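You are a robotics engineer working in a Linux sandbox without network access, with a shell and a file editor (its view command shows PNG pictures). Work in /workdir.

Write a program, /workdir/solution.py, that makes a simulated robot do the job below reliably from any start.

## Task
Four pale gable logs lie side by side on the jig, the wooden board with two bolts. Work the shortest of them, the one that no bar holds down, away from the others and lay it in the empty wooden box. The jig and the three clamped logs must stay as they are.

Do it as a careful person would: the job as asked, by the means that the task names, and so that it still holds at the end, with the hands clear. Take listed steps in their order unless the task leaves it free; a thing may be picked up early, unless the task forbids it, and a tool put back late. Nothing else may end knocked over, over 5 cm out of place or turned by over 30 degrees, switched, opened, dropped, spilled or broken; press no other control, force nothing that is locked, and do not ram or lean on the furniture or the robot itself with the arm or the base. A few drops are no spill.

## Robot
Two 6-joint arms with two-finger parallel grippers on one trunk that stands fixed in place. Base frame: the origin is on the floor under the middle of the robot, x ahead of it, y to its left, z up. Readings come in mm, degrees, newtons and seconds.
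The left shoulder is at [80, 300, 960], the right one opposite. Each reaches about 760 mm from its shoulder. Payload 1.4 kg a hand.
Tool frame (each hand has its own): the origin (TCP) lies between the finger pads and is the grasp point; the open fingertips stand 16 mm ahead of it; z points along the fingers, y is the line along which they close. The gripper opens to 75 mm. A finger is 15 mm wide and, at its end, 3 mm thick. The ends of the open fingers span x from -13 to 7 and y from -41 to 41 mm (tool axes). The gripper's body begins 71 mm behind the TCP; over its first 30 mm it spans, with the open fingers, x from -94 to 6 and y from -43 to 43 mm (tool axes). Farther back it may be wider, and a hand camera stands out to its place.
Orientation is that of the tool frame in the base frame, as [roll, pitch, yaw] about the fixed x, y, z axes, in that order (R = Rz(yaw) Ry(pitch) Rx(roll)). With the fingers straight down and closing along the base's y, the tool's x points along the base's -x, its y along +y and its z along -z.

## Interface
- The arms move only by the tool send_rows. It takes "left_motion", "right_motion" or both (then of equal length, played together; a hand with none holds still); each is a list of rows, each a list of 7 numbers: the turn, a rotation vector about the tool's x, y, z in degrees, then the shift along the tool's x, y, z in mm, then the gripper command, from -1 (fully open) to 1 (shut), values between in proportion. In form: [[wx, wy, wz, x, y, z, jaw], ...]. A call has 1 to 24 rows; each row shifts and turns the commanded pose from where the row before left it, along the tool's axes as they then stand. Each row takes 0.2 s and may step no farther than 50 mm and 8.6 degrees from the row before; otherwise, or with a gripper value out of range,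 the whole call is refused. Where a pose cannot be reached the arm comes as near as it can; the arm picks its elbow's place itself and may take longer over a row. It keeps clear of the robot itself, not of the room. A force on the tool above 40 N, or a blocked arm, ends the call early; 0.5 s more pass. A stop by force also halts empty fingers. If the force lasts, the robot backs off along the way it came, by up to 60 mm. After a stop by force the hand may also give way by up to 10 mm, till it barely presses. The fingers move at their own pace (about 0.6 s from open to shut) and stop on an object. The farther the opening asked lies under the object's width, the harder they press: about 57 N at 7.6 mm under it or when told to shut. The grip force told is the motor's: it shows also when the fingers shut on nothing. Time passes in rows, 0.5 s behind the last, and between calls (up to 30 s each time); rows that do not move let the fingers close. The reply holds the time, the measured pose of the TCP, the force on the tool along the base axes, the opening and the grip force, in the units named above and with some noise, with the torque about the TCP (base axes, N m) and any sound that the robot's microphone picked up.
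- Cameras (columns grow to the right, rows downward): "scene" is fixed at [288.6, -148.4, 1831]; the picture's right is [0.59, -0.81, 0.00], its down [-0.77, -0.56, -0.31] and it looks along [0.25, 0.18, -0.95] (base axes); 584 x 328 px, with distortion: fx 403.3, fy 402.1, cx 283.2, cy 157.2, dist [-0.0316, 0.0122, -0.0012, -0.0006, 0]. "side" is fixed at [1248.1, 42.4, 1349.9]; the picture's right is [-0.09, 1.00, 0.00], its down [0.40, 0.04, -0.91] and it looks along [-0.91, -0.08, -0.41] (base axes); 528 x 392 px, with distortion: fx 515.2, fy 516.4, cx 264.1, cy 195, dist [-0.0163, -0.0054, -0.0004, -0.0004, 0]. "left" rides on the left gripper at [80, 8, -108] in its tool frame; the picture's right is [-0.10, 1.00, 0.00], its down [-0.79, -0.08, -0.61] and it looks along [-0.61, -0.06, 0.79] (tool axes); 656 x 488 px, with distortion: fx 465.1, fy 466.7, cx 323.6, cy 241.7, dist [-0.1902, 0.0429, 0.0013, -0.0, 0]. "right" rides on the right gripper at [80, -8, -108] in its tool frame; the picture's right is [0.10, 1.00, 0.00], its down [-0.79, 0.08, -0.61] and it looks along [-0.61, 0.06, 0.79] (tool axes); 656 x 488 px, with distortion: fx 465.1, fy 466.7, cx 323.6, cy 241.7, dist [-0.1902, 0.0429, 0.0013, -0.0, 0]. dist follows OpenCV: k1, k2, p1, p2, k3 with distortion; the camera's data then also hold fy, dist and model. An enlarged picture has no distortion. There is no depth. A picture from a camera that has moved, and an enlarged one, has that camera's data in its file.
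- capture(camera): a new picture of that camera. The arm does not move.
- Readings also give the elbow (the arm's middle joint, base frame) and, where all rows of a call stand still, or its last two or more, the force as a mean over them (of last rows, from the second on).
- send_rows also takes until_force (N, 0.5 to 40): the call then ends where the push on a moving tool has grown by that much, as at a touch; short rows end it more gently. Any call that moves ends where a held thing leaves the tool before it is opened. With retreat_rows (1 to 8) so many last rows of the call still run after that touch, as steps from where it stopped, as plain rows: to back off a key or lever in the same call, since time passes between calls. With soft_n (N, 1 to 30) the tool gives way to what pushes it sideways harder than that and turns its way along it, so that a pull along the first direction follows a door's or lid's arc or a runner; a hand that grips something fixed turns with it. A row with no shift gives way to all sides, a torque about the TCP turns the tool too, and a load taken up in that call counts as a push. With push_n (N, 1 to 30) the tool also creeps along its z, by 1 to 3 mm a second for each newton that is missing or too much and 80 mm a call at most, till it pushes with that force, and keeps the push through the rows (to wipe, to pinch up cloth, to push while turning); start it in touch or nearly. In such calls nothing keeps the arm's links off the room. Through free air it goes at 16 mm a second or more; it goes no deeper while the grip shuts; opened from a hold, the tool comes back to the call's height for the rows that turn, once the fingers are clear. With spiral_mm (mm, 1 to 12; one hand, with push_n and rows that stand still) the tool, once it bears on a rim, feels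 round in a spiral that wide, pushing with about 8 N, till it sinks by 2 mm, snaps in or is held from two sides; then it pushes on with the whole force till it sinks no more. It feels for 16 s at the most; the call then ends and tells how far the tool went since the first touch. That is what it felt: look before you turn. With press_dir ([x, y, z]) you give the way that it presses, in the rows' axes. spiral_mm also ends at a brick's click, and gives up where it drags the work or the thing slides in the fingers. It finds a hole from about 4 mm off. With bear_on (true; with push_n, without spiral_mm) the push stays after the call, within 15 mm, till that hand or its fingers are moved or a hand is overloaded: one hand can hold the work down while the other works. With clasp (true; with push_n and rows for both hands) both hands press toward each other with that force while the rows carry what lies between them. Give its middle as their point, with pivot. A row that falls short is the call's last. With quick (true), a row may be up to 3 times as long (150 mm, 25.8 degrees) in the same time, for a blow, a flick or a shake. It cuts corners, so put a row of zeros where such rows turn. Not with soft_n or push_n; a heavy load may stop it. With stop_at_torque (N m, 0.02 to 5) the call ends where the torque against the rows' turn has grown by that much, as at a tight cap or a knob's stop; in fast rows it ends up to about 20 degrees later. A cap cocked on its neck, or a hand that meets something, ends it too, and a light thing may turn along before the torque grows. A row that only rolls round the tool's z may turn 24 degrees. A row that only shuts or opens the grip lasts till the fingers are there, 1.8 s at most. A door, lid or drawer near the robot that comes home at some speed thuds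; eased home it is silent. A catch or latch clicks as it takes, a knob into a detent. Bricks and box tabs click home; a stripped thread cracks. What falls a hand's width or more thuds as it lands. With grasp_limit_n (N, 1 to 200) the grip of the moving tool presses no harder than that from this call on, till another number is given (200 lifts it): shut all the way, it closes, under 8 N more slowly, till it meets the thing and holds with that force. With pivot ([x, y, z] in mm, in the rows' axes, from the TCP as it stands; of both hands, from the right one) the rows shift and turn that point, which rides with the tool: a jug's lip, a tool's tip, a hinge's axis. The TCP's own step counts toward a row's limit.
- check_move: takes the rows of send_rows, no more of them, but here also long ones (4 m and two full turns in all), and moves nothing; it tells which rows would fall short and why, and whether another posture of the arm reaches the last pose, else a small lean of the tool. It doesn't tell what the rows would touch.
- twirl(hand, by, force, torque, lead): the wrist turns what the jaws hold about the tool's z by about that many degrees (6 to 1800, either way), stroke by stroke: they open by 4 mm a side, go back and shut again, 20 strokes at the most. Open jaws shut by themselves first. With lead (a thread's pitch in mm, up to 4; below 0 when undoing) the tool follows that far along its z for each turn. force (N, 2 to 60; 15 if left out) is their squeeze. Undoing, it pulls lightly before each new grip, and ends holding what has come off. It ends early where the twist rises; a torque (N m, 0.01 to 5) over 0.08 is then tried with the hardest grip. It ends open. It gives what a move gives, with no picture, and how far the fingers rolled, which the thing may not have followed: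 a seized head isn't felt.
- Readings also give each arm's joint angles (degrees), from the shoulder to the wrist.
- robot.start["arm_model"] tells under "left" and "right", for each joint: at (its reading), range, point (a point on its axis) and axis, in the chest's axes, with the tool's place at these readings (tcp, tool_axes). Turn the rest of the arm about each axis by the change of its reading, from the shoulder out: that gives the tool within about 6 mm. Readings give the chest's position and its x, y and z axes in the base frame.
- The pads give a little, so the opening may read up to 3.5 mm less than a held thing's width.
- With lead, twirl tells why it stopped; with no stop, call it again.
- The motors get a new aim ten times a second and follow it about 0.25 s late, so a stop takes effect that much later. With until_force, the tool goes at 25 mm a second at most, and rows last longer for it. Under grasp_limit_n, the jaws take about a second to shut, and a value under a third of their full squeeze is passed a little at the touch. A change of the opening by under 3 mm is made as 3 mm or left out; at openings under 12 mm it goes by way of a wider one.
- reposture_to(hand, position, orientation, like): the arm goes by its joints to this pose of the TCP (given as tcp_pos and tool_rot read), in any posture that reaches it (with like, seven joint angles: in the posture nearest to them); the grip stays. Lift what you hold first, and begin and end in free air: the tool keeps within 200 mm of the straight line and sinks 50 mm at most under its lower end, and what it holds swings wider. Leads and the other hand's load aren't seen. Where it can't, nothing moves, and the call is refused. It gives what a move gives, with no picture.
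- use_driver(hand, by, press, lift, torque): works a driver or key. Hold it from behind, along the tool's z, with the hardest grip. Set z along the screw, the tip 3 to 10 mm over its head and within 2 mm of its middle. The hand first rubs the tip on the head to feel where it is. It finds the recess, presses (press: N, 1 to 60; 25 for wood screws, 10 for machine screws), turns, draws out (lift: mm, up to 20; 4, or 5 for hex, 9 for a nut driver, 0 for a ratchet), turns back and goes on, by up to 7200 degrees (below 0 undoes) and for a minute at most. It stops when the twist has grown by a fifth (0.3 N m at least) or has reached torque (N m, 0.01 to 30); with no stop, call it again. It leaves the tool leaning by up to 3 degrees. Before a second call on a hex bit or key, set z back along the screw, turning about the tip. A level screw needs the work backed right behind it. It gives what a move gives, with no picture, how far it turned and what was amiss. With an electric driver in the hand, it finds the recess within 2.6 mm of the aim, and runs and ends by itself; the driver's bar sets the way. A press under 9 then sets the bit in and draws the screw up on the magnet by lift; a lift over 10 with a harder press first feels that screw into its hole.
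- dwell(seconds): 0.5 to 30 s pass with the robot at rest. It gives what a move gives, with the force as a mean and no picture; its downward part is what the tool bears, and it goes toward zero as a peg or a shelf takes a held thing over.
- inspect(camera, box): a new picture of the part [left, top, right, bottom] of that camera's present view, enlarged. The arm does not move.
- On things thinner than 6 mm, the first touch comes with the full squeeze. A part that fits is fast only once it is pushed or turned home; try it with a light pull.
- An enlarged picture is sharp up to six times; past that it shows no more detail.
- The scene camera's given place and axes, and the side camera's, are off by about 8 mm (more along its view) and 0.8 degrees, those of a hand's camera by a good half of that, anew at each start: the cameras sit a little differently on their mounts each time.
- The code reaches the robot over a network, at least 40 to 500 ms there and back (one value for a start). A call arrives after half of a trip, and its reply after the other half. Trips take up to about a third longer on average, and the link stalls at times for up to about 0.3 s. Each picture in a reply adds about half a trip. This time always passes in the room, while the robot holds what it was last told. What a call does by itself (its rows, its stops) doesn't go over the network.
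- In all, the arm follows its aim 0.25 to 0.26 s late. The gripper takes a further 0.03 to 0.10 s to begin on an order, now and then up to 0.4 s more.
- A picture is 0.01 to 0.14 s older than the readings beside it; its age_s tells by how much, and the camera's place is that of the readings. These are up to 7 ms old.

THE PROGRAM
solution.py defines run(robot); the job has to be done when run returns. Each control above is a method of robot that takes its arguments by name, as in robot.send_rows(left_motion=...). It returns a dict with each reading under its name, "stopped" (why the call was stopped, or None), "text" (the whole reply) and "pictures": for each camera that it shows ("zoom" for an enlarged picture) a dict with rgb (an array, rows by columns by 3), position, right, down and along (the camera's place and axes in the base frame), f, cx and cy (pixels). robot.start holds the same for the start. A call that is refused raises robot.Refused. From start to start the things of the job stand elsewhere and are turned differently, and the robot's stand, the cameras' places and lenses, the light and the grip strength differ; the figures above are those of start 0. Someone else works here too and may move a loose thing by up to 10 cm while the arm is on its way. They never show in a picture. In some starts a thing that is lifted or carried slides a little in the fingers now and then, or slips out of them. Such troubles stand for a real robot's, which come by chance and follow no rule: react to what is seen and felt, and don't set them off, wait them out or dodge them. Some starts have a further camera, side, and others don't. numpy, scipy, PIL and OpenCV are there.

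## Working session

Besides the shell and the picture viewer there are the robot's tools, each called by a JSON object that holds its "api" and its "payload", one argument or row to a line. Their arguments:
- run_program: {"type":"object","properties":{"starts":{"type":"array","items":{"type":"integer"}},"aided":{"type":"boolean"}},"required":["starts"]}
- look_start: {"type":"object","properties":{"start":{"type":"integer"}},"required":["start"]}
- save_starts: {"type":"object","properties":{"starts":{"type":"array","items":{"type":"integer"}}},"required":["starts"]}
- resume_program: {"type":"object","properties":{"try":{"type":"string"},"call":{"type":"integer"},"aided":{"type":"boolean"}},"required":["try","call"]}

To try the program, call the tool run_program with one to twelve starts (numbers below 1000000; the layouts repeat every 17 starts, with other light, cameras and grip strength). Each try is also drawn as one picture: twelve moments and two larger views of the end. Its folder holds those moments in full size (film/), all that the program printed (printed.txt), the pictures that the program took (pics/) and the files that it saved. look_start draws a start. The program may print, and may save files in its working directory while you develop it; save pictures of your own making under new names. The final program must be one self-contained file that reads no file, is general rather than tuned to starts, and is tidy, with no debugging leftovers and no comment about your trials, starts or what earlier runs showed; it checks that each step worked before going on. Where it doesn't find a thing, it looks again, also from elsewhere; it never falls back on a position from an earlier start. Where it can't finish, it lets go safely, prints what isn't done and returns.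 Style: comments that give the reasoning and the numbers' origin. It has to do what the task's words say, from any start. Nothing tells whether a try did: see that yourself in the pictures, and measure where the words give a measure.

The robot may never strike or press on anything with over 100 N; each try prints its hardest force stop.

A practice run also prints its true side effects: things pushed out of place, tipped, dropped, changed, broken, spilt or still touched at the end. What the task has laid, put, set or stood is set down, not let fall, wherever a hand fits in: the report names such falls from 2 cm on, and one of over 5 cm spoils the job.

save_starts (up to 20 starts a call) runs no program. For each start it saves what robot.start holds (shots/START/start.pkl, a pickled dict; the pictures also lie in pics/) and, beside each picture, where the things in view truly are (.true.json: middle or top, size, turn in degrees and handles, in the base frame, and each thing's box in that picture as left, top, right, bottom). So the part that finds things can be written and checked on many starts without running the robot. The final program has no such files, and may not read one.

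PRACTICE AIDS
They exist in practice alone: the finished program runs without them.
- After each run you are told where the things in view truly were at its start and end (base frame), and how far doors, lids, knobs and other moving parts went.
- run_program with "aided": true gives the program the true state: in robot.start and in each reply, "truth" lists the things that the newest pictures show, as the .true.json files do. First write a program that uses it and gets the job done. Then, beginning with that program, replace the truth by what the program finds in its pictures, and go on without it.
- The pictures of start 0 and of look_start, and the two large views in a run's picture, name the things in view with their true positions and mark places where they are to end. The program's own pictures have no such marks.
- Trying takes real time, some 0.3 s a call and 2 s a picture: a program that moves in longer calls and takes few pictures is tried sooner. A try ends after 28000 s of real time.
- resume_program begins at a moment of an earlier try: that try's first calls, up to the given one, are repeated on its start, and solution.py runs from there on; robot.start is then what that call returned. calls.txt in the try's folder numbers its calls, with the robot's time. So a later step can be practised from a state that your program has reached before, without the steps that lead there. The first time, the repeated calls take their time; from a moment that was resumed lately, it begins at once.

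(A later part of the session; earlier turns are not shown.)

```bash
cd /workdir && ls && wc -l src/*.py && cat src/10_head.py src/20_things.py src/30_vision.py
```

```text
dev
pics
runs
shots
solution.py
src
start0
   77 src/10_head.py
   97 src/20_things.py
  231 src/30_vision.py
   51 src/35_hand.py
  161 src/40_arm.py
  160 src/50_bench.py
  182 src/60_eyes.py
  239 src/70_job.py
 1198 total
import itertools

import cv2
import numpy as np
from scipy.ndimage import map_coordinates
from scipy.spatial.transform import Rotation

UP = np.array([0.0, 0.0, 1.0])
RNG = np.random.default_rng(0)


# --------------------------------------------------------------------------- poses
# A pose is a 4 x 4 matrix; most helpers also take stacks of them.

def turn(rotvec):
    v = np.asarray(rotvec, float)
    return Rotation.from_rotvec(v.reshape(-1, 3)).as_matrix().reshape(v.shape[:-1] + (3, 3))


def rotvec_of(R):
    return Rotation.from_matrix(R.reshape(-1, 3, 3)).as_rotvec().reshape(R.shape[:-1])


def pose(p=(0, 0, 0), R=np.eye(3)):
    p = np.asarray(p, float)
    T = np.zeros(np.broadcast_shapes(p.shape[:-1], R.shape[:-2]) + (4, 4))
    T[..., :3, :3], T[..., :3, 3], T[..., 3, 3] = R, p, 1
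    return T


def about(axis, degrees):
    """Turn about axis 0, 1 or 2."""
    return turn(np.radians(degrees)[..., None] * np.eye(3)[axis])


def flat(p, yaw):
    return pose(p, about(2, yaw))


def inv(T):
    return np.linalg.inv(T)


def apply(T, points):
    """Points (n, 3) under a pose, or under each pose of a stack."""
    return np.asarray(points) @ np.swapaxes(T[..., :3, :3], -1, -2) + T[..., None, :3, 3]


def shifted(T, d):
    return pose(d) @ T


def yaw_of(T):
    return np.degrees(np.arctan2(T[..., 1, 0], T[..., 0, 0]))


def distance(A, B):
    return np.linalg.norm(A[..., :3, 3] - B[..., :3, 3], axis=-1)


def between(A, B, step, degrees):
    """Poses on the straight way from A (left out) to B, at most a step and so many degrees apart."""
    w = rotvec_of(B[:3, :3] @ A[:3, :3].T)
    count = int(max(distance(A, B) / step, np.degrees(np.linalg.norm(w)) / degrees)) + 1
    part = np.arange(1, count + 1)[:, None] / count
    return pose(A[:3, 3] + part * (B - A)[:3, 3], turn(part * w) @ A[:3, :3])


def pointing(heading, lean):
    """Tool axes with the fingers down, leaning toward the heading and closing across it."""
    return about(2, heading) @ about(1, 180 - np.asarray(lean))


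def grid(*axes):
    return np.stack([a.ravel() for a in np.meshgrid(*axes, indexing="ij")], -1)


# --------------------------------------------------------------------------- the things
CORNERS = grid([-1, 1], [-1, 1], [-1, 1])
EDGES = np.array([(a, b) for a, b in itertools.combinations(CORNERS, 2) if np.sum(a != b) == 1])


def along_edges(edges, step):
    """Points a step apart on the edges, and the direction of the edge at each."""
    at, along = [], []
    for a, b in edges:
        length = np.linalg.norm(b - a)
        steps = np.arange(1.0, length - 0.9, step)
        at.append(a + steps[:, None] * (b - a) / length)
        along.append(np.tile((b - a) / length, (len(steps), 1)))
    return np.concatenate(at), np.concatenate(along)


class Shape:
    """A thing made of blocks (pose, size). Its edges are those of the blocks in outline.
    It differs from its surroundings in being brighter, and by its tint warmer or paler."""

    def __init__(self, blocks, outline=None, tint=1.5):
        self.tint = tint
        self.into = inv(np.array([T for T, _ in blocks]))
        self.half = np.array([size for _, size in blocks], float)[:, None] / 2
        self.size = blocks[0][1]
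        upper = EDGES[(EDGES[..., 2] > 0).all(1)]
        self.edges = np.concatenate([apply(T, (EDGES if size[2] else upper) * size / 2)
                                     for T, size in outline or blocks])
        # The upper edges show from any camera above, so one set of them serves a whole search.
        self.upper = np.concatenate([apply(T, upper * size / 2) for T, size in outline or blocks])
        at, along = along_edges(self.upper, 1)
        shows = np.nonzero(~self.hides(np.eye(4), 1000 * UP, at))[0]
        chosen = shows[np.linspace(0, len(shows) - 1, 48).astype(int)]
        self.top = at[chosen], along[chosen]
        # Points well inside the first block, and points just beside it, for comparing colours.
        T, size = (outline or blocks)[0]
        self.inside = apply(T, grid([-0.3, 0, 0.3], [-0.22, 0.22], [0.5]) * size)
        self.beside = apply(T, np.delete(grid([-1, 0, 1], [-1, 0, 1], [0]), 4, 0) * (size / 2 + 14))

    def gap(self, T, points, sideways=False):
        """Distance of the points from the thing standing at T; negative inside it.
        Sideways, a block whose top lies lower than the point does not count."""
        least = np.inf
        for into, half in zip(self.into @ inv(T), self.half):
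            local = into[:3, :3] @ points.reshape(-1, 3).T + into[:3, 3:]
            d = np.abs(local) - half.T
            d = np.sqrt((np.maximum(d, 0) ** 2).sum(0)) + np.minimum(d.max(0), 0)
            least = np.minimum(least, np.where(sideways & (local[2] > half[0, 2]), np.inf, d))
        return least.reshape(points.shape[:-1])

    def cast(self, T, starts, ends, shrink=0.0):
        """At what part of its length each ray first meets the thing (slab test on each block)."""
        into = self.into @ inv(T)
        start = apply(into, starts)
        ray = apply(into, ends) - start + 1e-9
        a, b = (shrink - self.half - start) / ray, (self.half - shrink - start) / ray
        enter, leave = np.minimum(a, b).max(-1), np.maximum(a, b).min(-1)
        return np.where((enter < leave) & (leave > 0), enter, np.inf).min(0)

    def hides(self, T, eye, points):
        """Which points lie behind the thing. Shrunk a little, a block leaves its own edges in sight."""
        return self.cast(T, [eye], points, 0.3) < 1


def block(x, y, z, yaw, *size):
    return flat([x, y, z], yaw), np.array(size, float)


# The sizes below (mm) are those of the parts themselves, measured by fitting blocks to enlarged
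# pictures of them. Where the parts stand is found anew each time.
BENCH_Z = 870.0

# The loose log, along its x: on its broad side, and on its narrow side as a fall may leave it.
LOGS = [Shape([block(0, 0, 0, 0, 106.7, *section)], tint=-1.0) for section in ((18.8, 14), (14, 18.8))]

# The jig, from the middle of the board's top; x runs across the board, away from the loose log.
JIG_PARTS = [
    block(-65.7, -49.2, 7, -59.8, 177, 19.3, 14),   # the three clamped logs
    block(-48.8, -39.4, 7, -59.8, 248, 19.4, 14),
    block(-32.0, -29.4, 7, -59.8, 318, 19.5, 14),
    block(-7.7, -32.7, 20.2, -32.7, 171, 27, 12.2),  # hold-down bar
    block(49.5, -69.4, 7, -120.3, 70, 24, 14),       # heel blocks
    block(-3.6, -159.2, 7, -60, 36, 21, 14),
]
JIG_BOLTS = [block(-5, -35, 38, 0, 20, 26, 32), block(-16.7, -134, 27, 0, 6, 6, 54)]
# Of the board only the upper edges show clearly, so its outline has no thickness.
JIG = Shape([block(0.7, 0, -4.5, -0.3, 185, 356, 9)] + JIG_PARTS + JIG_BOLTS,
            [block(0.7, 0, 0, -0.3, 185, 356, 0)] + JIG_PARTS)
JIG_REST = pose([0, 0, 16.4], about(1, -4.5))  # a runner under its far half tilts the board
LOG_IN_ROW = flat([-82.2, -58.8, 7], -59.8)    # the shortest log, flush beside the clamped ones

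# The box, from the middle of its underside: walls of 7, a floor of 5.
BOX_INSIDE = np.array([225.5, 126.0])
BOX = Shape([block(0, 0, 2.5, 0, 240, 140, 5)]
            + [block(s * 116.4, 0, 30, 0, 7.2, 140, 60) for s in (-1, 1)]
            + [block(0, s * 66.5, 30, 0, 240, 7, 60) for s in (-1, 1)],
            [block(0, 0, 30, 0, 240, 140, 60), block(0, 0, 32.5, 0, *BOX_INSIDE, 55)])
# --------------------------------------------------------------------------- seeing
BINS = 12  # edge directions, 15 degrees apart


def edge_kernel(angle):
    """Answers 1 to a unit step whose normal has this angle; long, so that grain averages out."""
    y, x = np.mgrid[-9:10, -9:10].astype(np.float32)
    across, along = x * np.cos(angle) + y * np.sin(angle), y * np.cos(angle) - x * np.sin(angle)
    k = across * np.exp(-across ** 2 / 2 - along ** 2 / (2 * 3.2 ** 2))
    return (2 * k / np.abs(k).sum()).astype(np.float32)


KERNELS = [edge_kernel(np.pi * b / BINS) for b in range(BINS)]


class Photo:
    """A picture without distortion, its camera, and the straight edges found in it."""

    def __init__(self, picture):
        rgb = picture["rgb"]
        self.size = np.array(rgb.shape[1::-1])
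        self.f, self.centre = picture["f"], np.array([picture["cx"], picture["cy"]])
        axes = np.array([picture[k] for k in ("right", "down", "along")]).T
        self.camera = pose(picture["position"], Rotation.from_matrix(axes).as_matrix())
        self.blind = np.ones(rgb.shape[:2], bool)
        self.blind[3:-3, 3:-3] = False
        if picture.get("dist") is not None:
            def matrix(fy):
                return np.array([[self.f, 0, self.centre[0]], [0, fy, self.centre[1]], [0, 0, 1]])
            maps = cv2.initUndistortRectifyMap(matrix(picture.get("fy", self.f)), np.array(picture["dist"]),
                                               None, matrix(self.f), tuple(self.size), cv2.CV_32FC1)
            rgb = cv2.remap(rgb, *maps, cv2.INTER_CUBIC, borderMode=cv2.BORDER_REPLICATE)
        self.rgb = rgb
        # Logarithms make an edge as strong in a shadow as in the light; the 20 tames dark grain.
        lifted = rgb.astype(np.float32) + 20
        self.light = np.log(lifted.mean(2))
        self.warmth = np.log(lifted[..., 0] / lifted[..., 2])
        self.smooth = [cv2.GaussianBlur(image, (0, 0), 1) for image in (self.light, self.warmth)]
        self.find_edges()

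    def find_edges(self):
        answers = np.array([np.hypot(cv2.filter2D(self.light, -1, k), cv2.filter2D(self.warmth, -1, k))
                            for k in KERNELS])
        best, strength = answers.argmax(0), answers.max(0)
        # Texture answers to every direction, a straight edge to one only.
        texture = cv2.GaussianBlur(np.sort(answers, 0)[2], (0, 0), 6)
        trust = strength ** 2 / (strength ** 2 + (4 * texture) ** 2 + 0.02 ** 2)
        trust = 2 * trust - 1
        y, x = np.nonzero(trust > 0.25)
        b = best[y, x]
        before, here, after = (answers[(b + d) % BINS, y, x] for d in (-1, 0, 1))
        angle = (b + (after - before) / (4 * here - 2 * before - 2 * after + 1e-9)) * np.pi / BINS
        at, normal = np.c_[x, y], np.c_[np.cos(angle), np.sin(angle)]
        before, after = (self.read(strength, at + d * normal) for d in (-1, 1))
        crest = (here >= before) & (here > after)
        offset = (after - before) / (4 * here - 2 * before - 2 * after + 1e-9)
        self.edge_at = (at + offset[:, None] * normal)[crest].astype(np.float32)
        self.edge_angle, self.edge_trust = angle[crest], trust[y, x][crest]
        self.index_edges(np.ones(crest.sum(), bool))

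    def index_edges(self, use):
        """For each direction and pixel, note the nearest edge point of about that direction."""
        w, h = self.size
        self.nearest = np.zeros((BINS, h, w), np.int32)
        x, y = np.clip(np.rint(self.edge_at), 0, self.size - 1).astype(int).T
        for b in range(BINS):
            off = (self.edge_angle * BINS / np.pi - b + BINS / 2) % BINS - BINS / 2
            ids = np.nonzero(use & (np.abs(off) < 1.0))[0]
            empty = np.ones((h, w), np.uint8)
            empty[y[ids], x[ids]] = 0
            _, labels = cv2.distanceTransformWithLabels(empty, cv2.DIST_L2, 5, labelType=cv2.DIST_LABEL_PIXEL)
            table = np.zeros(labels.max() + 1, np.int32)
            table[labels[y[ids], x[ids]]] = ids
            self.nearest[b] = table[labels]

    def disregard(self, things):
        """Drops the edges that these things account for, so that they can't pass for another's."""
        cover = np.zeros(self.blind.shape, np.uint8)
        for shape, T in things:
            at, _ = self.samples(shape, T, [t for t in things if t[0] is not shape], 10000, 1.0)
            cover[self.cells(self.project(apply(T, at)))] = 1
        cover = cv2.dilate(cover, cv2.getStructuringElement(cv2.MORPH_ELLIPSE, (5, 5))) > 0
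        self.index_edges(~cover[self.cells(self.edge_at)])
        self.blind |= cover

    @staticmethod
    def read(image, at):
        return map_coordinates(image, [at[..., 1], at[..., 0]], order=1, mode="nearest")

    def pixels(self, local):
        return self.centre.astype(local.dtype) + self.f * local[..., :2] / np.maximum(local[..., 2:], 5)

    def project(self, points):
        return self.pixels(apply(inv(self.camera), points))

    def cells(self, at):
        x = np.clip(at[..., 0] + 0.5, 0, self.size[0] - 1).astype(np.int32)
        y = np.clip(at[..., 1] + 0.5, 0, self.size[1] - 1).astype(np.int32)
        return y, x

    def sees(self, points):
        return ~self.blind[self.cells(self.project(points))]

    def samples(self, shape, T, others=(), count=240, apart=3.0):
        """Points on the thing's edges in sight, evenly spread in the picture, and their directions."""
        at, along = along_edges(shape.edges, 0.5)
        world = apply(T, at)
        seen = self.sees(world) & (apply(inv(self.camera), world)[:, 2] > 20)
        for other, where in [(shape, T), *others]:
            seen &= ~other.hides(where, self.camera[:3, 3], world)
        at, along = at[seen], along[seen]
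        if not len(at):
            return at, along
        run = np.cumsum(np.linalg.norm(self.project(apply(T, at + 0.5 * along)) - self.project(world[seen]), axis=1))
        chosen = np.searchsorted(run, np.arange(0, run[-1], max(run[-1] / count, apart)))
        return at[chosen], along[chosen]

    def match(self, samples, poses):
        """For each pose and sample: its place in the camera's frame, the normal of its edge in
        the picture, the way to the nearest like edge, that edge's trust, and whether it shows."""
        M = (inv(self.camera) @ poses).astype(np.float32)
        at, along = (s.astype(np.float32) for s in samples)
        local = apply(M, at)
        here = self.pixels(local)
        ahead = self.pixels(apply(M, at + along)) - here
        angle = np.arctan2(ahead[..., 0], -ahead[..., 1])
        y, x = self.cells(here)
        ids = self.nearest[np.rint(angle * (BINS / np.pi)).astype(np.int32) % BINS, y, x]
        return local, angle, self.edge_at[ids] - here, self.edge_trust[ids], ~self.blind[y, x]

    def rate(self, samples, poses, tolerance):
        """The share of the samples that lie on an edge, for each pose. Samples that leave the
        view count a third, about what chance gives."""
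        shares = []
        for i in range(0, len(poses), 4000):
            _, _, miss, trust, shows = self.match(samples, poses[i:i + 4000])
            near = trust / (1 + ((miss[..., 0] ** 2 + miss[..., 1] ** 2) / tolerance ** 2) ** 2)
            shares.append(np.where(shows, near, 0.3).mean(1))
        return np.concatenate(shares)

    def tone(self, points, tint):
        cells = self.cells(self.project(points))
        return self.smooth[0][cells] + tint * self.smooth[1][cells]

    def contrast(self, shape, poses, allowance=0.0):
        """By how much the thing's middle outshines what lies around it, each less its allowance."""
        inside, beside = (self.tone(apply(poses, points), shape.tint) for points in (shape.inside, shape.beside))
        return np.sort(inside)[..., 1] - (beside - allowance).mean(-1)


def doubt(centre, *sources):
    """Covariance of a small turn about centre and a shift. Each source is a point, the standard
    deviations of turns about it (degrees) and those of shifts (mm), along the base axes."""
    total = 1e-10 * np.eye(6)
    for point, turns, shifts in sources:
        carry = np.eye(6)
        carry[3:, :3] = np.cross(np.eye(3), centre - point).T
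        total += carry @ np.diag(np.r_[np.radians(turns) * np.ones(3), shifts * np.ones(3)] ** 2) @ carry.T
    return total


def nudged(T, twists):
    return pose(T[:3, 3] + twists[..., 3:], turn(twists[..., :3]) @ T[:3, :3])


def pull(photo, samples, T, twists, weight, tolerances):
    """Gauss-Newton steps that draw each guess (a twist of T) onto the nearest edges."""
    for tolerance in tolerances:
        poses = nudged(T, twists)
        local, angle, miss, trust, shows = photo.match(samples, poses)
        nx, ny = np.cos(angle), np.sin(angle)
        depth = np.maximum(local[..., 2], 5)
        slope = np.stack([nx, ny, -(nx * local[..., 0] + ny * local[..., 1]) / depth], -1)
        slope = (slope * (photo.f / depth)[..., None]) @ photo.camera[:3, :3].T
        J = np.concatenate([np.cross(apply(poses, samples[0]) - poses[:, None, :3, 3], slope), slope], -1)
        w = shows * trust / (1 + (miss ** 2).sum(-1) / tolerance ** 2) ** 2 / (tolerance + 1.5) ** 2
        Jw = np.swapaxes(J * w[..., None], 1, 2)
        error = nx * miss[..., 0] + ny * miss[..., 1]
        twists = twists + np.linalg.solve(Jw @ J + weight, Jw @ error[..., None] - (twists @ weight)[..., None])[..., 0]
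    return twists


def fit(photo, shape, T, sources, others=(), tries=20000):
    """The pose near T at which the thing's edges lie best on the picture's, and the share that do."""
    spread = doubt(T[:3, 3], *sources)
    weight = np.linalg.inv(spread)
    few = photo.samples(shape, T, others, 90)
    if len(few[0]) < 12:
        return T, 0.0

    def best(samples, twists, tolerance, count):
        # A guess one standard deviation off must be 0.4 % better to win.
        merit = photo.rate(samples, nudged(T, twists), tolerance) - 0.004 * ((twists @ weight) * twists).sum(1)
        return twists[np.argsort(-merit)[:count]]

    twists = RNG.standard_normal((tries, 6)) @ np.linalg.cholesky(spread).T
    twists[0] = 0
    twists = best(few, twists, 8, 10 + tries // 80)
    twists = best(few, pull(photo, few, T, twists, weight, (12, 10, 8, 6, 5, 4, 3, 3, 2)), 2, 24)
    many = photo.samples(shape, nudged(T, twists[0]), others)
    if len(many[0]) < 12:
        return T, 0.0
    twists = best(many, pull(photo, many, T, twists, weight, (4, 3, 2, 2, 1.5, 1.5)), 1.5, 1)
    found = nudged(T, twists)
    return found[0], photo.rate(many, found, 2)[0]


def search(photo, shape, poses, tolerance, count):
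    """The likeliest few of many poses, each drawn onto the edges within its plane; best first."""
    def merit(T, tolerance):
        return photo.rate(shape.top, T, tolerance) + 0.3 * np.tanh(np.maximum(photo.contrast(shape, T), 0))

    poses = poses[photo.sees(poses[:, :3, 3])]
    if not len(poses):
        return []
    merits, found = merit(poses, tolerance), []
    for _ in range(4 * count):
        T = poses[merits.argmax()]
        merits[(distance(poses, T) < 20) & (poses[:, :3, 0] @ T[:3, 0] > 0.95)] = -1
        weight = np.linalg.inv(doubt(T[:3, 3], (T[:3, 3], [0.5, 0.5, 4], [8, 8, 6])))
        twist = pull(photo, shape.top, T, np.zeros((1, 6)), weight, tolerance * np.array([1, 1, 0.6, 0.6, 0.4]))
        found.append(nudged(T, twist[0]))
    found = np.array(found)
    found = found[np.argsort(-merit(found, 0.5 * tolerance))]
    return [T for i, T in enumerate(found) if not any(alike(T, other) for other in found[:i])][:count]


def alike(A, B):
    return distance(A, B) < 8 and A[:3, 0] @ B[:3, 0] > 0.99
```

```bash
cd /workdir && cat src/35_hand.py src/40_arm.py src/50_bench.py
```

```text
# --------------------------------------------------------------------------- the hand's shape
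# Outline of one finger as the hand's camera sees it (tool axes, y from the finger's inner face):
# down the far edge of the pad, round the tip and up the outer edge. Measured from pictures.
FINGER_OUTLINE = np.array([[-44.1, 1.5, -30.0], [-7.7, -0.4, 12.2], [4.9, 0.0, 15.3],
                           [7.2, 1.8, 12.2], [7.7, 6.4, -14.8], [8.0, 19.0, -45.7]])
TIP = np.array([4.5, 0.0, 15.5])  # the corner that is lowest when the hand leans outward


def both_fingers(points, width):
    return [(points + [0, width / 2, 0]) * [1, side, 1] for side in (-1, 1)]


class OpenFingers:
    """The open fingers' outline, with the members of a Shape that fit() needs."""

    def __init__(self, width):
        self.edges = np.array([pair for line in both_fingers(FINGER_OUTLINE, width)
                               for pair in zip(line, line[1:])])

    def hides(self, T, eye, points):
        return np.zeros(len(points), bool)


def mask_fingers(photo, tool, width):
    """Marks what the fingers and the gripper's body cover as blind."""
    end = np.r_[FINGER_OUTLINE[1:5], [[-28, 0, -12], [8, 0, -15]]]
    root = np.r_[end[-3:], [[8, 25, -56], [8, 25, -66], [8, 0, -66], [-70, 0, -56], [-70, 25, -56]]]
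    body = grid([10, -70], [-80, 80], [-60, -75])
    cover = np.zeros(photo.blind.shape, np.uint8)
    for part in [*both_fingers(end, width), *both_fingers(root, width), body]:
        cv2.fillConvexPoly(cover, cv2.convexHull(np.int32(photo.project(apply(tool, part)))), 1)
    photo.blind |= cv2.dilate(cover, np.ones((7, 7), np.uint8)) > 0


def fingertips(width):
    """The ends of the fingers, 4 mm up from the tips, where they pass beside a log."""
    return np.concatenate(both_fingers(grid([-8, 6], [0, 4.5], [11.0]), width))


def hand_points(width):
    """Points on the rest of the hand (tool axes): the fingers, which widen toward their roots,
    the body as the data sheet gives it, and the camera, a 24 mm cube on a stalk."""
    finger = [[x, y, z] for z, y, far in ((-8, 6, -25), (-22, 10, -37), (-34, 14, -48), (-46, 19, -60), (-58, 28, -70))
              for x in (far, 8)]
    middle = [[8, 0, z] for z in (-22, -34, -46)]
    body = grid([-98, -45, 10], [-45, -22, 0, 22, 45], [-60, -80, -100])
    camera = grid([74, 98], [-20, 0, 20], [-126, -102])
    stalk = np.linspace([10, 0, -118], [62, 0, -112], 4)
    return np.concatenate([*both_fingers(np.array(finger), width), middle, body, camera, stalk])


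# --------------------------------------------------------------------------- an arm
class Setback(Exception):
    """A step did not go as it should; the job takes stock and plans anew."""


# Measured by stepping the joints to and fro: friction holds each until its aim is this many
# degrees away (the shoulder more as the arm reaches out), which makes up to 9 mm at the tool.
SLACK = np.array([0.22, 0.3, 0.3, 0.35, 0.33, 0.28])
SHOULDER_SLACK = np.array([0, 0.55, 0, 0, 0, 0])
ELBOW_LEAST = 33.0  # the elbow is straight at a reading of 14; near there small steps go astray
FULL_OPENING = 75.0


class Arm:
    """Moves one arm between poses in the room, and knows how far its readings are off."""

    def __init__(self, robot, side):
        self.robot, self.side = robot, side
        model = robot.start["arm_model"][side]
        chest = pose(robot.start["chest position"], np.array(robot.start["chest axes"]).T)
        ranges = np.array(model["range"], float)
        self.real = ranges[:, 1] > ranges[:, 0]  # the list holds a joint that this arm lacks
        self.low, self.high = (ranges[self.real] + [3, -3]).T
        self.low[2] = ELBOW_LEAST
        self.at = np.array(model["at"])[self.real]
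        axes = np.array(model["axis"])[self.real] @ chest[:3, :3].T
        self.axes = axes / np.linalg.norm(axes, axis=1, keepdims=True)
        self.points = apply(chest, np.array(model["point"])[self.real])
        self.tool_at = chest @ pose(model["tcp"], Rotation.from_matrix(np.array(model["tool_axes"]).T).as_matrix())
        self.error = np.eye(4)  # true minus read position, and the turn from read to true axes
        self.jaw = -1.0
        self.given_mount = self.true_mount = None
        self.note(robot.start)
        self.aim, self.aim_joints = self.reading, self.joints  # what the arm was last told
        self.aim_known = True

    def note(self, reply):
        self.joints = np.array(reply[self.side + "_joint angles"])[self.real]
        axes = Rotation.from_euler("xyz", reply[self.side + "_tool_rot"], degrees=True).as_matrix()
        self.reading = pose(reply[self.side + "_tcp_pos"], axes)
        self.width = reply[self.side + "_width"]

    @property
    def tool(self):
        """Where the tool is in the room, as well as that is known."""
        return pose(self.reading[:3, 3] + self.error[:3, 3], self.error[:3, :3] @ self.reading[:3, :3])

    @tool.setter
    def tool(self, T):
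        self.error = pose(T[:3, 3] - self.reading[:3, 3], T[:3, :3] @ self.reading[:3, :3].T)

    def as_read(self, T):
        return pose(T[..., :3, 3] - self.error[:3, 3], self.error[:3, :3].T @ T[..., :3, :3])

    def forward(self, joints):
        """The tool's pose at these joint angles, and its Jacobian (turn above shift, per radian)."""
        T, axes, points = pose(np.zeros(joints.shape[:-1] + (3,))), [], []
        for axis, point, angle in zip(self.axes, self.points, np.radians(joints - self.at).T):
            axes.append(T[..., :3, :3] @ axis)
            points.append(T[..., :3, :3] @ point + T[..., :3, 3])
            R = turn(angle[..., None] * axis)
            T = T @ pose(point - R @ point, R)
        T = T @ self.tool_at
        return T, np.stack([np.concatenate([a, np.cross(a, T[..., :3, 3] - p)], -1) for a, p in zip(axes, points)], -1)

    def solve(self, T, joints):
        """Joint angles within the limits that come nearest to T, and by how much they miss it
        (mm plus degrees). Where it is out of reach, the axes give way rather than the position."""
        weights = np.array([25, 25, 25, 1, 1, 1.0])
        for _ in range(9):
            now, J = self.forward(joints)
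            miss = np.concatenate([rotvec_of(T[..., :3, :3] @ np.swapaxes(now[..., :3, :3], -1, -2)),
                                   T[..., :3, 3] - now[..., :3, 3]], -1)
            J = np.swapaxes(J, -1, -2) * weights
            urge = (J @ (weights * miss)[..., None])[..., 0]
            for _ in range(2):  # a joint that is driven against its limit drops out
                step = np.linalg.solve(J @ np.swapaxes(J, -1, -2) + 10 * np.eye(6), urge[..., None])[..., 0]
                free = ~(((joints <= self.low) & (step < 0)) | ((joints >= self.high) & (step > 0)))
                J, urge = J * free[..., None], urge * free
            step /= np.maximum(np.abs(step).max(-1, keepdims=True) / 0.6, 1)
            joints = np.clip(joints + np.degrees(step), self.low, self.high)
        return joints, np.linalg.norm(miss[..., 3:], axis=-1) + np.degrees(np.linalg.norm(miss[..., :3], axis=-1))

    def strain(self, poses):
        """By how many degrees the tool's axes would have to give way 15 mm beyond and above each pose."""
        poses = shifted(poses, self.error[:3, 3] * [-1, -1, 0])
        out = (poses[:, :3, 3] - self.points[0]) * [1, 1, 0]
        beyond = shifted(poses, 15 * (out / np.linalg.norm(out, axis=1, keepdims=True) + UP))
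        return self.solve(beyond, np.tile(self.at, (len(poses), 1)))[1]

    def send(self, aims, **options):
        """Sends the poses as rows, each a step from the one before."""
        steps = inv([self.aim, *aims[:-1]]) @ aims
        rows = [[*map(float, np.degrees(rotvec_of(S[:3, :3]))), *map(float, S[:3, 3]), self.jaw] for S in steps]
        for i in range(0, len(rows), 24):
            reply = self.robot.send_rows(**{self.side + "_motion": rows[i:i + 24]}, **options)
            self.note(reply)
            if reply["stopped"]:
                self.aim, self.aim_joints, self.aim_known = self.reading, self.joints, False
                raise Setback(f"the {self.side} arm was stopped: {reply['stopped']}")
        self.aim = aims[-1]

    def renew_aim(self):
        """Rows are relative, and a stop leaves the arm's aim known to some millimetres only.
        Sending it to the very pose it has makes the aim exact again. For free air."""
        aim, angles = self.reading, np.zeros(len(self.real))
        angles[self.real] = self.joints
        self.note(self.robot.reposture_to(
            hand=self.side, position=aim[:3, 3].tolist(), like=angles.tolist(),
            orientation=Rotation.from_matrix(aim[:3, :3]).as_euler("xyz", degrees=True).tolist()))
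        self.aim, self.aim_joints, self.aim_known = aim, angles[self.real], True

    def move(self, *targets, step=30.0):
        """Straight from target to target, a step per row (0.2 s), each joint's aim leading by its slack."""
        joints, here, aims = self.joints, self.reading, [self.aim]
        lead = np.clip(self.aim_joints - joints, -2 * SLACK - SHOULDER_SLACK, 2 * SLACK + SHOULDER_SLACK)
        for target in map(self.as_read, targets):
            for T in between(here, target, step, 5.0):
                before, joints = joints, self.solve(T, joints)[0]
                way = np.sign(joints - before) * (np.abs(joints - before) > 0.08)
                slack = SLACK + SHOULDER_SLACK * abs(np.sin(np.radians(joints[1])))
                lead = np.where((way != 0) & (way * lead < slack), way * slack, lead)
                aim_joints = np.clip(joints + lead, self.low - 2, self.high + 2)
                aims.extend(between(aims[-1], self.forward(aim_joints)[0], 48.0, 8.0))  # a row's limits
            here = target
        self.send(np.array(aims[1:]))
        self.aim_joints = aim_joints

    def settle(self, target, across, height, step=10.0):
        """Moves until the readings agree with the target within so many mm across and in height."""
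        for tries_left in range(5, -1, -1):
            miss = (self.tool - target)[:3, 3]
            if np.hypot(*miss[:2]) < across and abs(miss[2]) < height or not tries_left:
                return miss
            self.move(target, step=step)

    def open_to(self, width, force=200.0):
        """Sets the opening (0 shuts); the row lasts until the fingers are there. The arm first
        stops pressing, or it would spring onto the bench when the fingers let go."""
        joints = self.joints
        self.send(between(self.aim, self.reading, 8.0, 2.0))
        self.aim_joints, self.jaw = joints, float(1 - 2 * width / FULL_OPENING)
        self.send(np.array([self.aim] * 2), grasp_limit_n=force)

    def calibrate(self):
        """The camera sits some millimetres off its given place. The open fingers show how far."""
        photo = Photo(self.robot.capture(camera=self.side)["pictures"][self.side])
        photo.camera = self.given_mount = self.true_mount = inv(self.reading) @ photo.camera
        F, share = fit(photo, OpenFingers(self.width), np.eye(4), [(photo.camera[:3, 3], 0.45, 5.0)], tries=4000)
        if share > 0.4:
            self.true_mount = inv(F) @ self.given_mount
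        return share > 0.4

    def photo(self):
        photo = Photo(self.robot.capture(camera=self.side)["pictures"][self.side])
        self.reading = photo.camera @ inv(self.given_mount)
        photo.camera = self.tool @ self.true_mount
        mask_fingers(photo, self.tool, self.width)
        return photo


# --------------------------------------------------------------------------- planning
# Choices are rated by their margins. A margin of 10 is about what the hand may be off after a
# close look; 20 is ample.
OPENING = 40.0  # leaves 10 mm on each side of the log
# The wrist can't point straight down this far out, so the hand leans along the log. Beyond
# 38 degrees its camera would come too near the bench.
LEANS = np.array([12, 19, 25, 30, 34, 38.0])
# The log weighs some 15 g, so it can be held off its middle where that helps the reach. If it then
# swings in the fingers its far end drops further, so such a grip must gain that much more margin.
GRIPS_AT = np.array([-2, -22, 20, -36.0])
GRIP_COSTS = np.repeat(0.1 * np.abs(GRIPS_AT + 2), len(LEANS))
ENDS = flat([0, 0, 0], np.array([0, 180]))  # either end of the log may be the far one
PUSH = 85.0  # brings the log's near end 40 mm past its neighbour's, which juts out by 35


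def soft_min(*margins):
    """The least of the margins, smoothed so that widening any tight one pays."""
    return -4 * np.log(sum(np.exp(-np.clip(m, -60, 36) / 4) for m in margins))


def hand_at(tip):
    """For each lean, the tool's pose in the log's axes that has the fingertips at this point."""
    axes = pointing(0, LEANS)
    return pose(tip - axes @ TIP, axes)


def level_poses(xs, ys, yaws, z=0.0):
    x, y, yaw = grid(xs, ys, yaws).T
    return flat(np.c_[x, y, np.full(len(x), z)], yaw)


def ring(radius):
    return radius * about(2, np.arange(0, 360, 30))[:, :, 0]


class Bench:
    """Where the things stand, and what room that leaves for the hands."""

    def __init__(self):
        self.jig = self.box = self.log = None
        self.log_shape = LOGS[0]
        self.front = None  # a pose on the bench's front edge, with x running onto the bench
        self.overview = None

    def things(self, but=None):
        return [(shape, T) for shape, T in ((JIG, self.jig), (BOX, self.box)) if T is not None and shape is not but]

    def gap(self, points, sideways=False):
        return np.minimum.reduce([shape.gap(T, points, sideways) for shape, T in self.things()])

    def ground(self, points):
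        """The height of whatever is uppermost at each point's x and y."""
        foot = points.reshape(-1, 3) * [1, 1, 0] + BENCH_Z * UP
        part = np.minimum.reduce([shape.cast(T, foot + 100 * UP, foot) for shape, T in self.things()])
        return (BENCH_Z + 100 * (1 - np.minimum(part, 1))).reshape(points.shape[:-1])

    def resting(self, shape, T):
        """How the log comes to rest at T's place and yaw: with its middle as low as it can be."""
        level = flat(T[:3, 3] * [1, 1, 0], yaw_of(T))
        under = grid(np.linspace(-49, 49, 15), [-4, 4], [0])
        slopes = grid(np.linspace(-0.7, 0.7, 141), np.linspace(-0.16, 0.16, 17))
        heights = (self.ground(apply(level, under)) - slopes @ under[:, :2].T).max(1)
        best = np.argmin(heights + 0.5 * np.abs(slopes).sum(1))
        pitch, roll = np.degrees(np.arctan(slopes[best]))
        return level @ pose(heights[best] * UP, about(1, -pitch) @ about(0, roll)) @ pose(shape.size * UP / 2)

    def log_points(self, height=0.0):
        """The log's outline, at a height above its middle."""
        return grid(np.linspace(-0.5, 0.5, 9), [-0.5, 0.5], [0]) * self.log_shape.size + height * UP

    def log_gap(self, logs):
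        return self.gap(apply(logs, self.log_points()), sideways=True).min(-1)

    def front_margin(self, logs):
        """The log lies safely with its middle 20 mm in from the edge, even if one end juts out a little."""
        inward = apply(inv(self.front) @ logs, self.log_points())[..., 0]
        return np.minimum(inward.mean(-1) - 20, inward.min(-1) + 25)

    def log_in_box(self):
        local = apply(inv(self.box) @ self.log, self.log_points())
        return (np.abs(local[:, :2]) < BOX_INSIDE / 2 + 3).all() and local[:, 2].max() < 30

    def things_near(self, log):
        """The things with their distances from the log at this pose, nearest first."""
        points = apply(log, self.log_points())
        return sorted(((shape.gap(T, points).min(), shape, T) for shape, T in self.things()), key=lambda t: t[0])

    def grips(self):
        """Tool poses in the log's axes, the tips 1.5 mm above what it lies on."""
        return np.concatenate([hand_at([x, 0, 1.5 - self.log_shape.size[2] / 2]) for x in GRIPS_AT])

    def ease(self, arm, tools, width=OPENING):
        """The margin that the hand has at each pose: to the things, the bench and the end of its reach."""
        margins = 26 - 2.5 * arm.strain(tools.reshape(-1, 4, 4)).reshape(tools.shape[:-2])
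        near = margins > -5
        tips = self.gap(apply(tools[near], fingertips(width)), sideways=True).min(-1)
        points = apply(tools[near], hand_points(width))
        # A turn of the hand that the camera misses counts for more the farther out a point is.
        doubts = 0.45 + np.linalg.norm(hand_points(width), axis=1) / 250
        rest = (np.minimum(self.gap(points), points[..., 2] - BENCH_Z) / doubts).min(-1)
        margins[near] = soft_min(margins[near], 2.2 * tips, rest)
        return margins

    def places_in_box(self):
        z = 5 + self.log_shape.size[2] / 2
        logs = self.box @ level_poses(np.arange(-84, 85, 12), np.arange(-36, 37, 9), np.arange(0, 360, 10), z)
        logs = logs[(np.abs(apply(inv(self.box) @ logs, self.log_points())[..., :2]) < BOX_INSIDE / 2 - 4).all((1, 2))]
        return logs, self.log_gap(logs)

    def places_on_bench(self):
        """Places where one hand could leave the log for the other: midway between the shoulders,
        clear of the things and the front edge, and where the overview shows bare bench."""
        z = BENCH_Z + self.log_shape.size[2] / 2
        logs = level_poses(np.arange(420, 660, 12), np.arange(-200, 201, 16), np.arange(-96, 97, 12), z)
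        points = apply(logs, self.log_points())
        margin = np.minimum(self.log_gap(logs), self.front_margin(logs))
        free = (margin > 4) & (self.ground(points).max(-1) < BENCH_Z + 1)
        looks = self.overview.tone(points[free], BOX.tint)
        # Wood lying there differs from the bench by 1 or more on this scale, shadows by a third.
        return logs[free], np.minimum(margin[free], 45 * (1.2 - np.ptp(looks, axis=-1)))

    def options(self, arm, grips, places):
        """The margin of laying the log at each place (rows) from each grip (columns)."""
        logs, margins = places
        return soft_min(self.ease(arm, logs[:, None] @ grips), margins[:, None])

    def picks(self, arm, logs):
        """The margins for gripping the log at these poses: [pose, end, grip]."""
        return self.ease(arm, (logs[:, None] @ ENDS)[:, :, None] @ self.grips()) - GRIP_COSTS

    def destinations(self, arm, other, grips, detour):
        """For each grip, the best place to lay the log, and its rating: in the box, or on the
        bench if the other arm, taking over from there, does better by more than the detour costs."""
        in_box = self.places_in_box()
        logs, rating = in_box[0], self.options(arm, grips, in_box)
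        if rating.max() < 14:
            on_bench = self.places_on_bench()
            onward = soft_min(self.picks(other, on_bench[0]), self.options(other, self.grips(), in_box).max(0))
            relay = np.minimum(self.options(arm, grips, on_bench), onward.max((1, 2))[:, None])
            relay += 0.1 * self.options(arm, grips, on_bench).clip(0, 20) - 2  # among equals, the easiest
            logs, rating = np.concatenate([logs, on_bench[0]]), np.concatenate([rating, relay - detour])
        return logs[rating.argmax(0)], rating.max(0)

    def plan_push(self, arms):
        """The arm, the log's pose with the end to push as the far one, and the tool's pose in
        its axes: shut fingertips behind that end, 3.5 mm above what the log lies on. Leaning
        over the log, the fingers meet it 7 mm before their tips would; 7 more keep them clear."""
        length, _, height = self.log_shape.size
        starts = hand_at([length / 2 + 14, 0, 3.5 - height / 2])
        ways = (self.log @ ENDS)[:, None] @ pose(np.outer(np.linspace(0, PUSH, 9), [-1, 0, 0]))
        ahead = self.gap(apply(ways, [[-length / 2, 0, height / 2 - 4]]), sideways=True).min((1, 2))
        room = np.minimum(3 * ahead, self.front_margin(ways[:, -1]) + 10)
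        margins = np.array([soft_min(self.ease(arm, ways[:, :, None] @ starts, 0).min(1), room[:, None])
                            for arm in arms])
        if margins.max() < 0:
            raise Setback("no hand can get at the log")
        arm, end, lean = np.unravel_index(margins.argmax(), margins.shape)
        return arms[arm], ways[end, 0], starts[lean]
```

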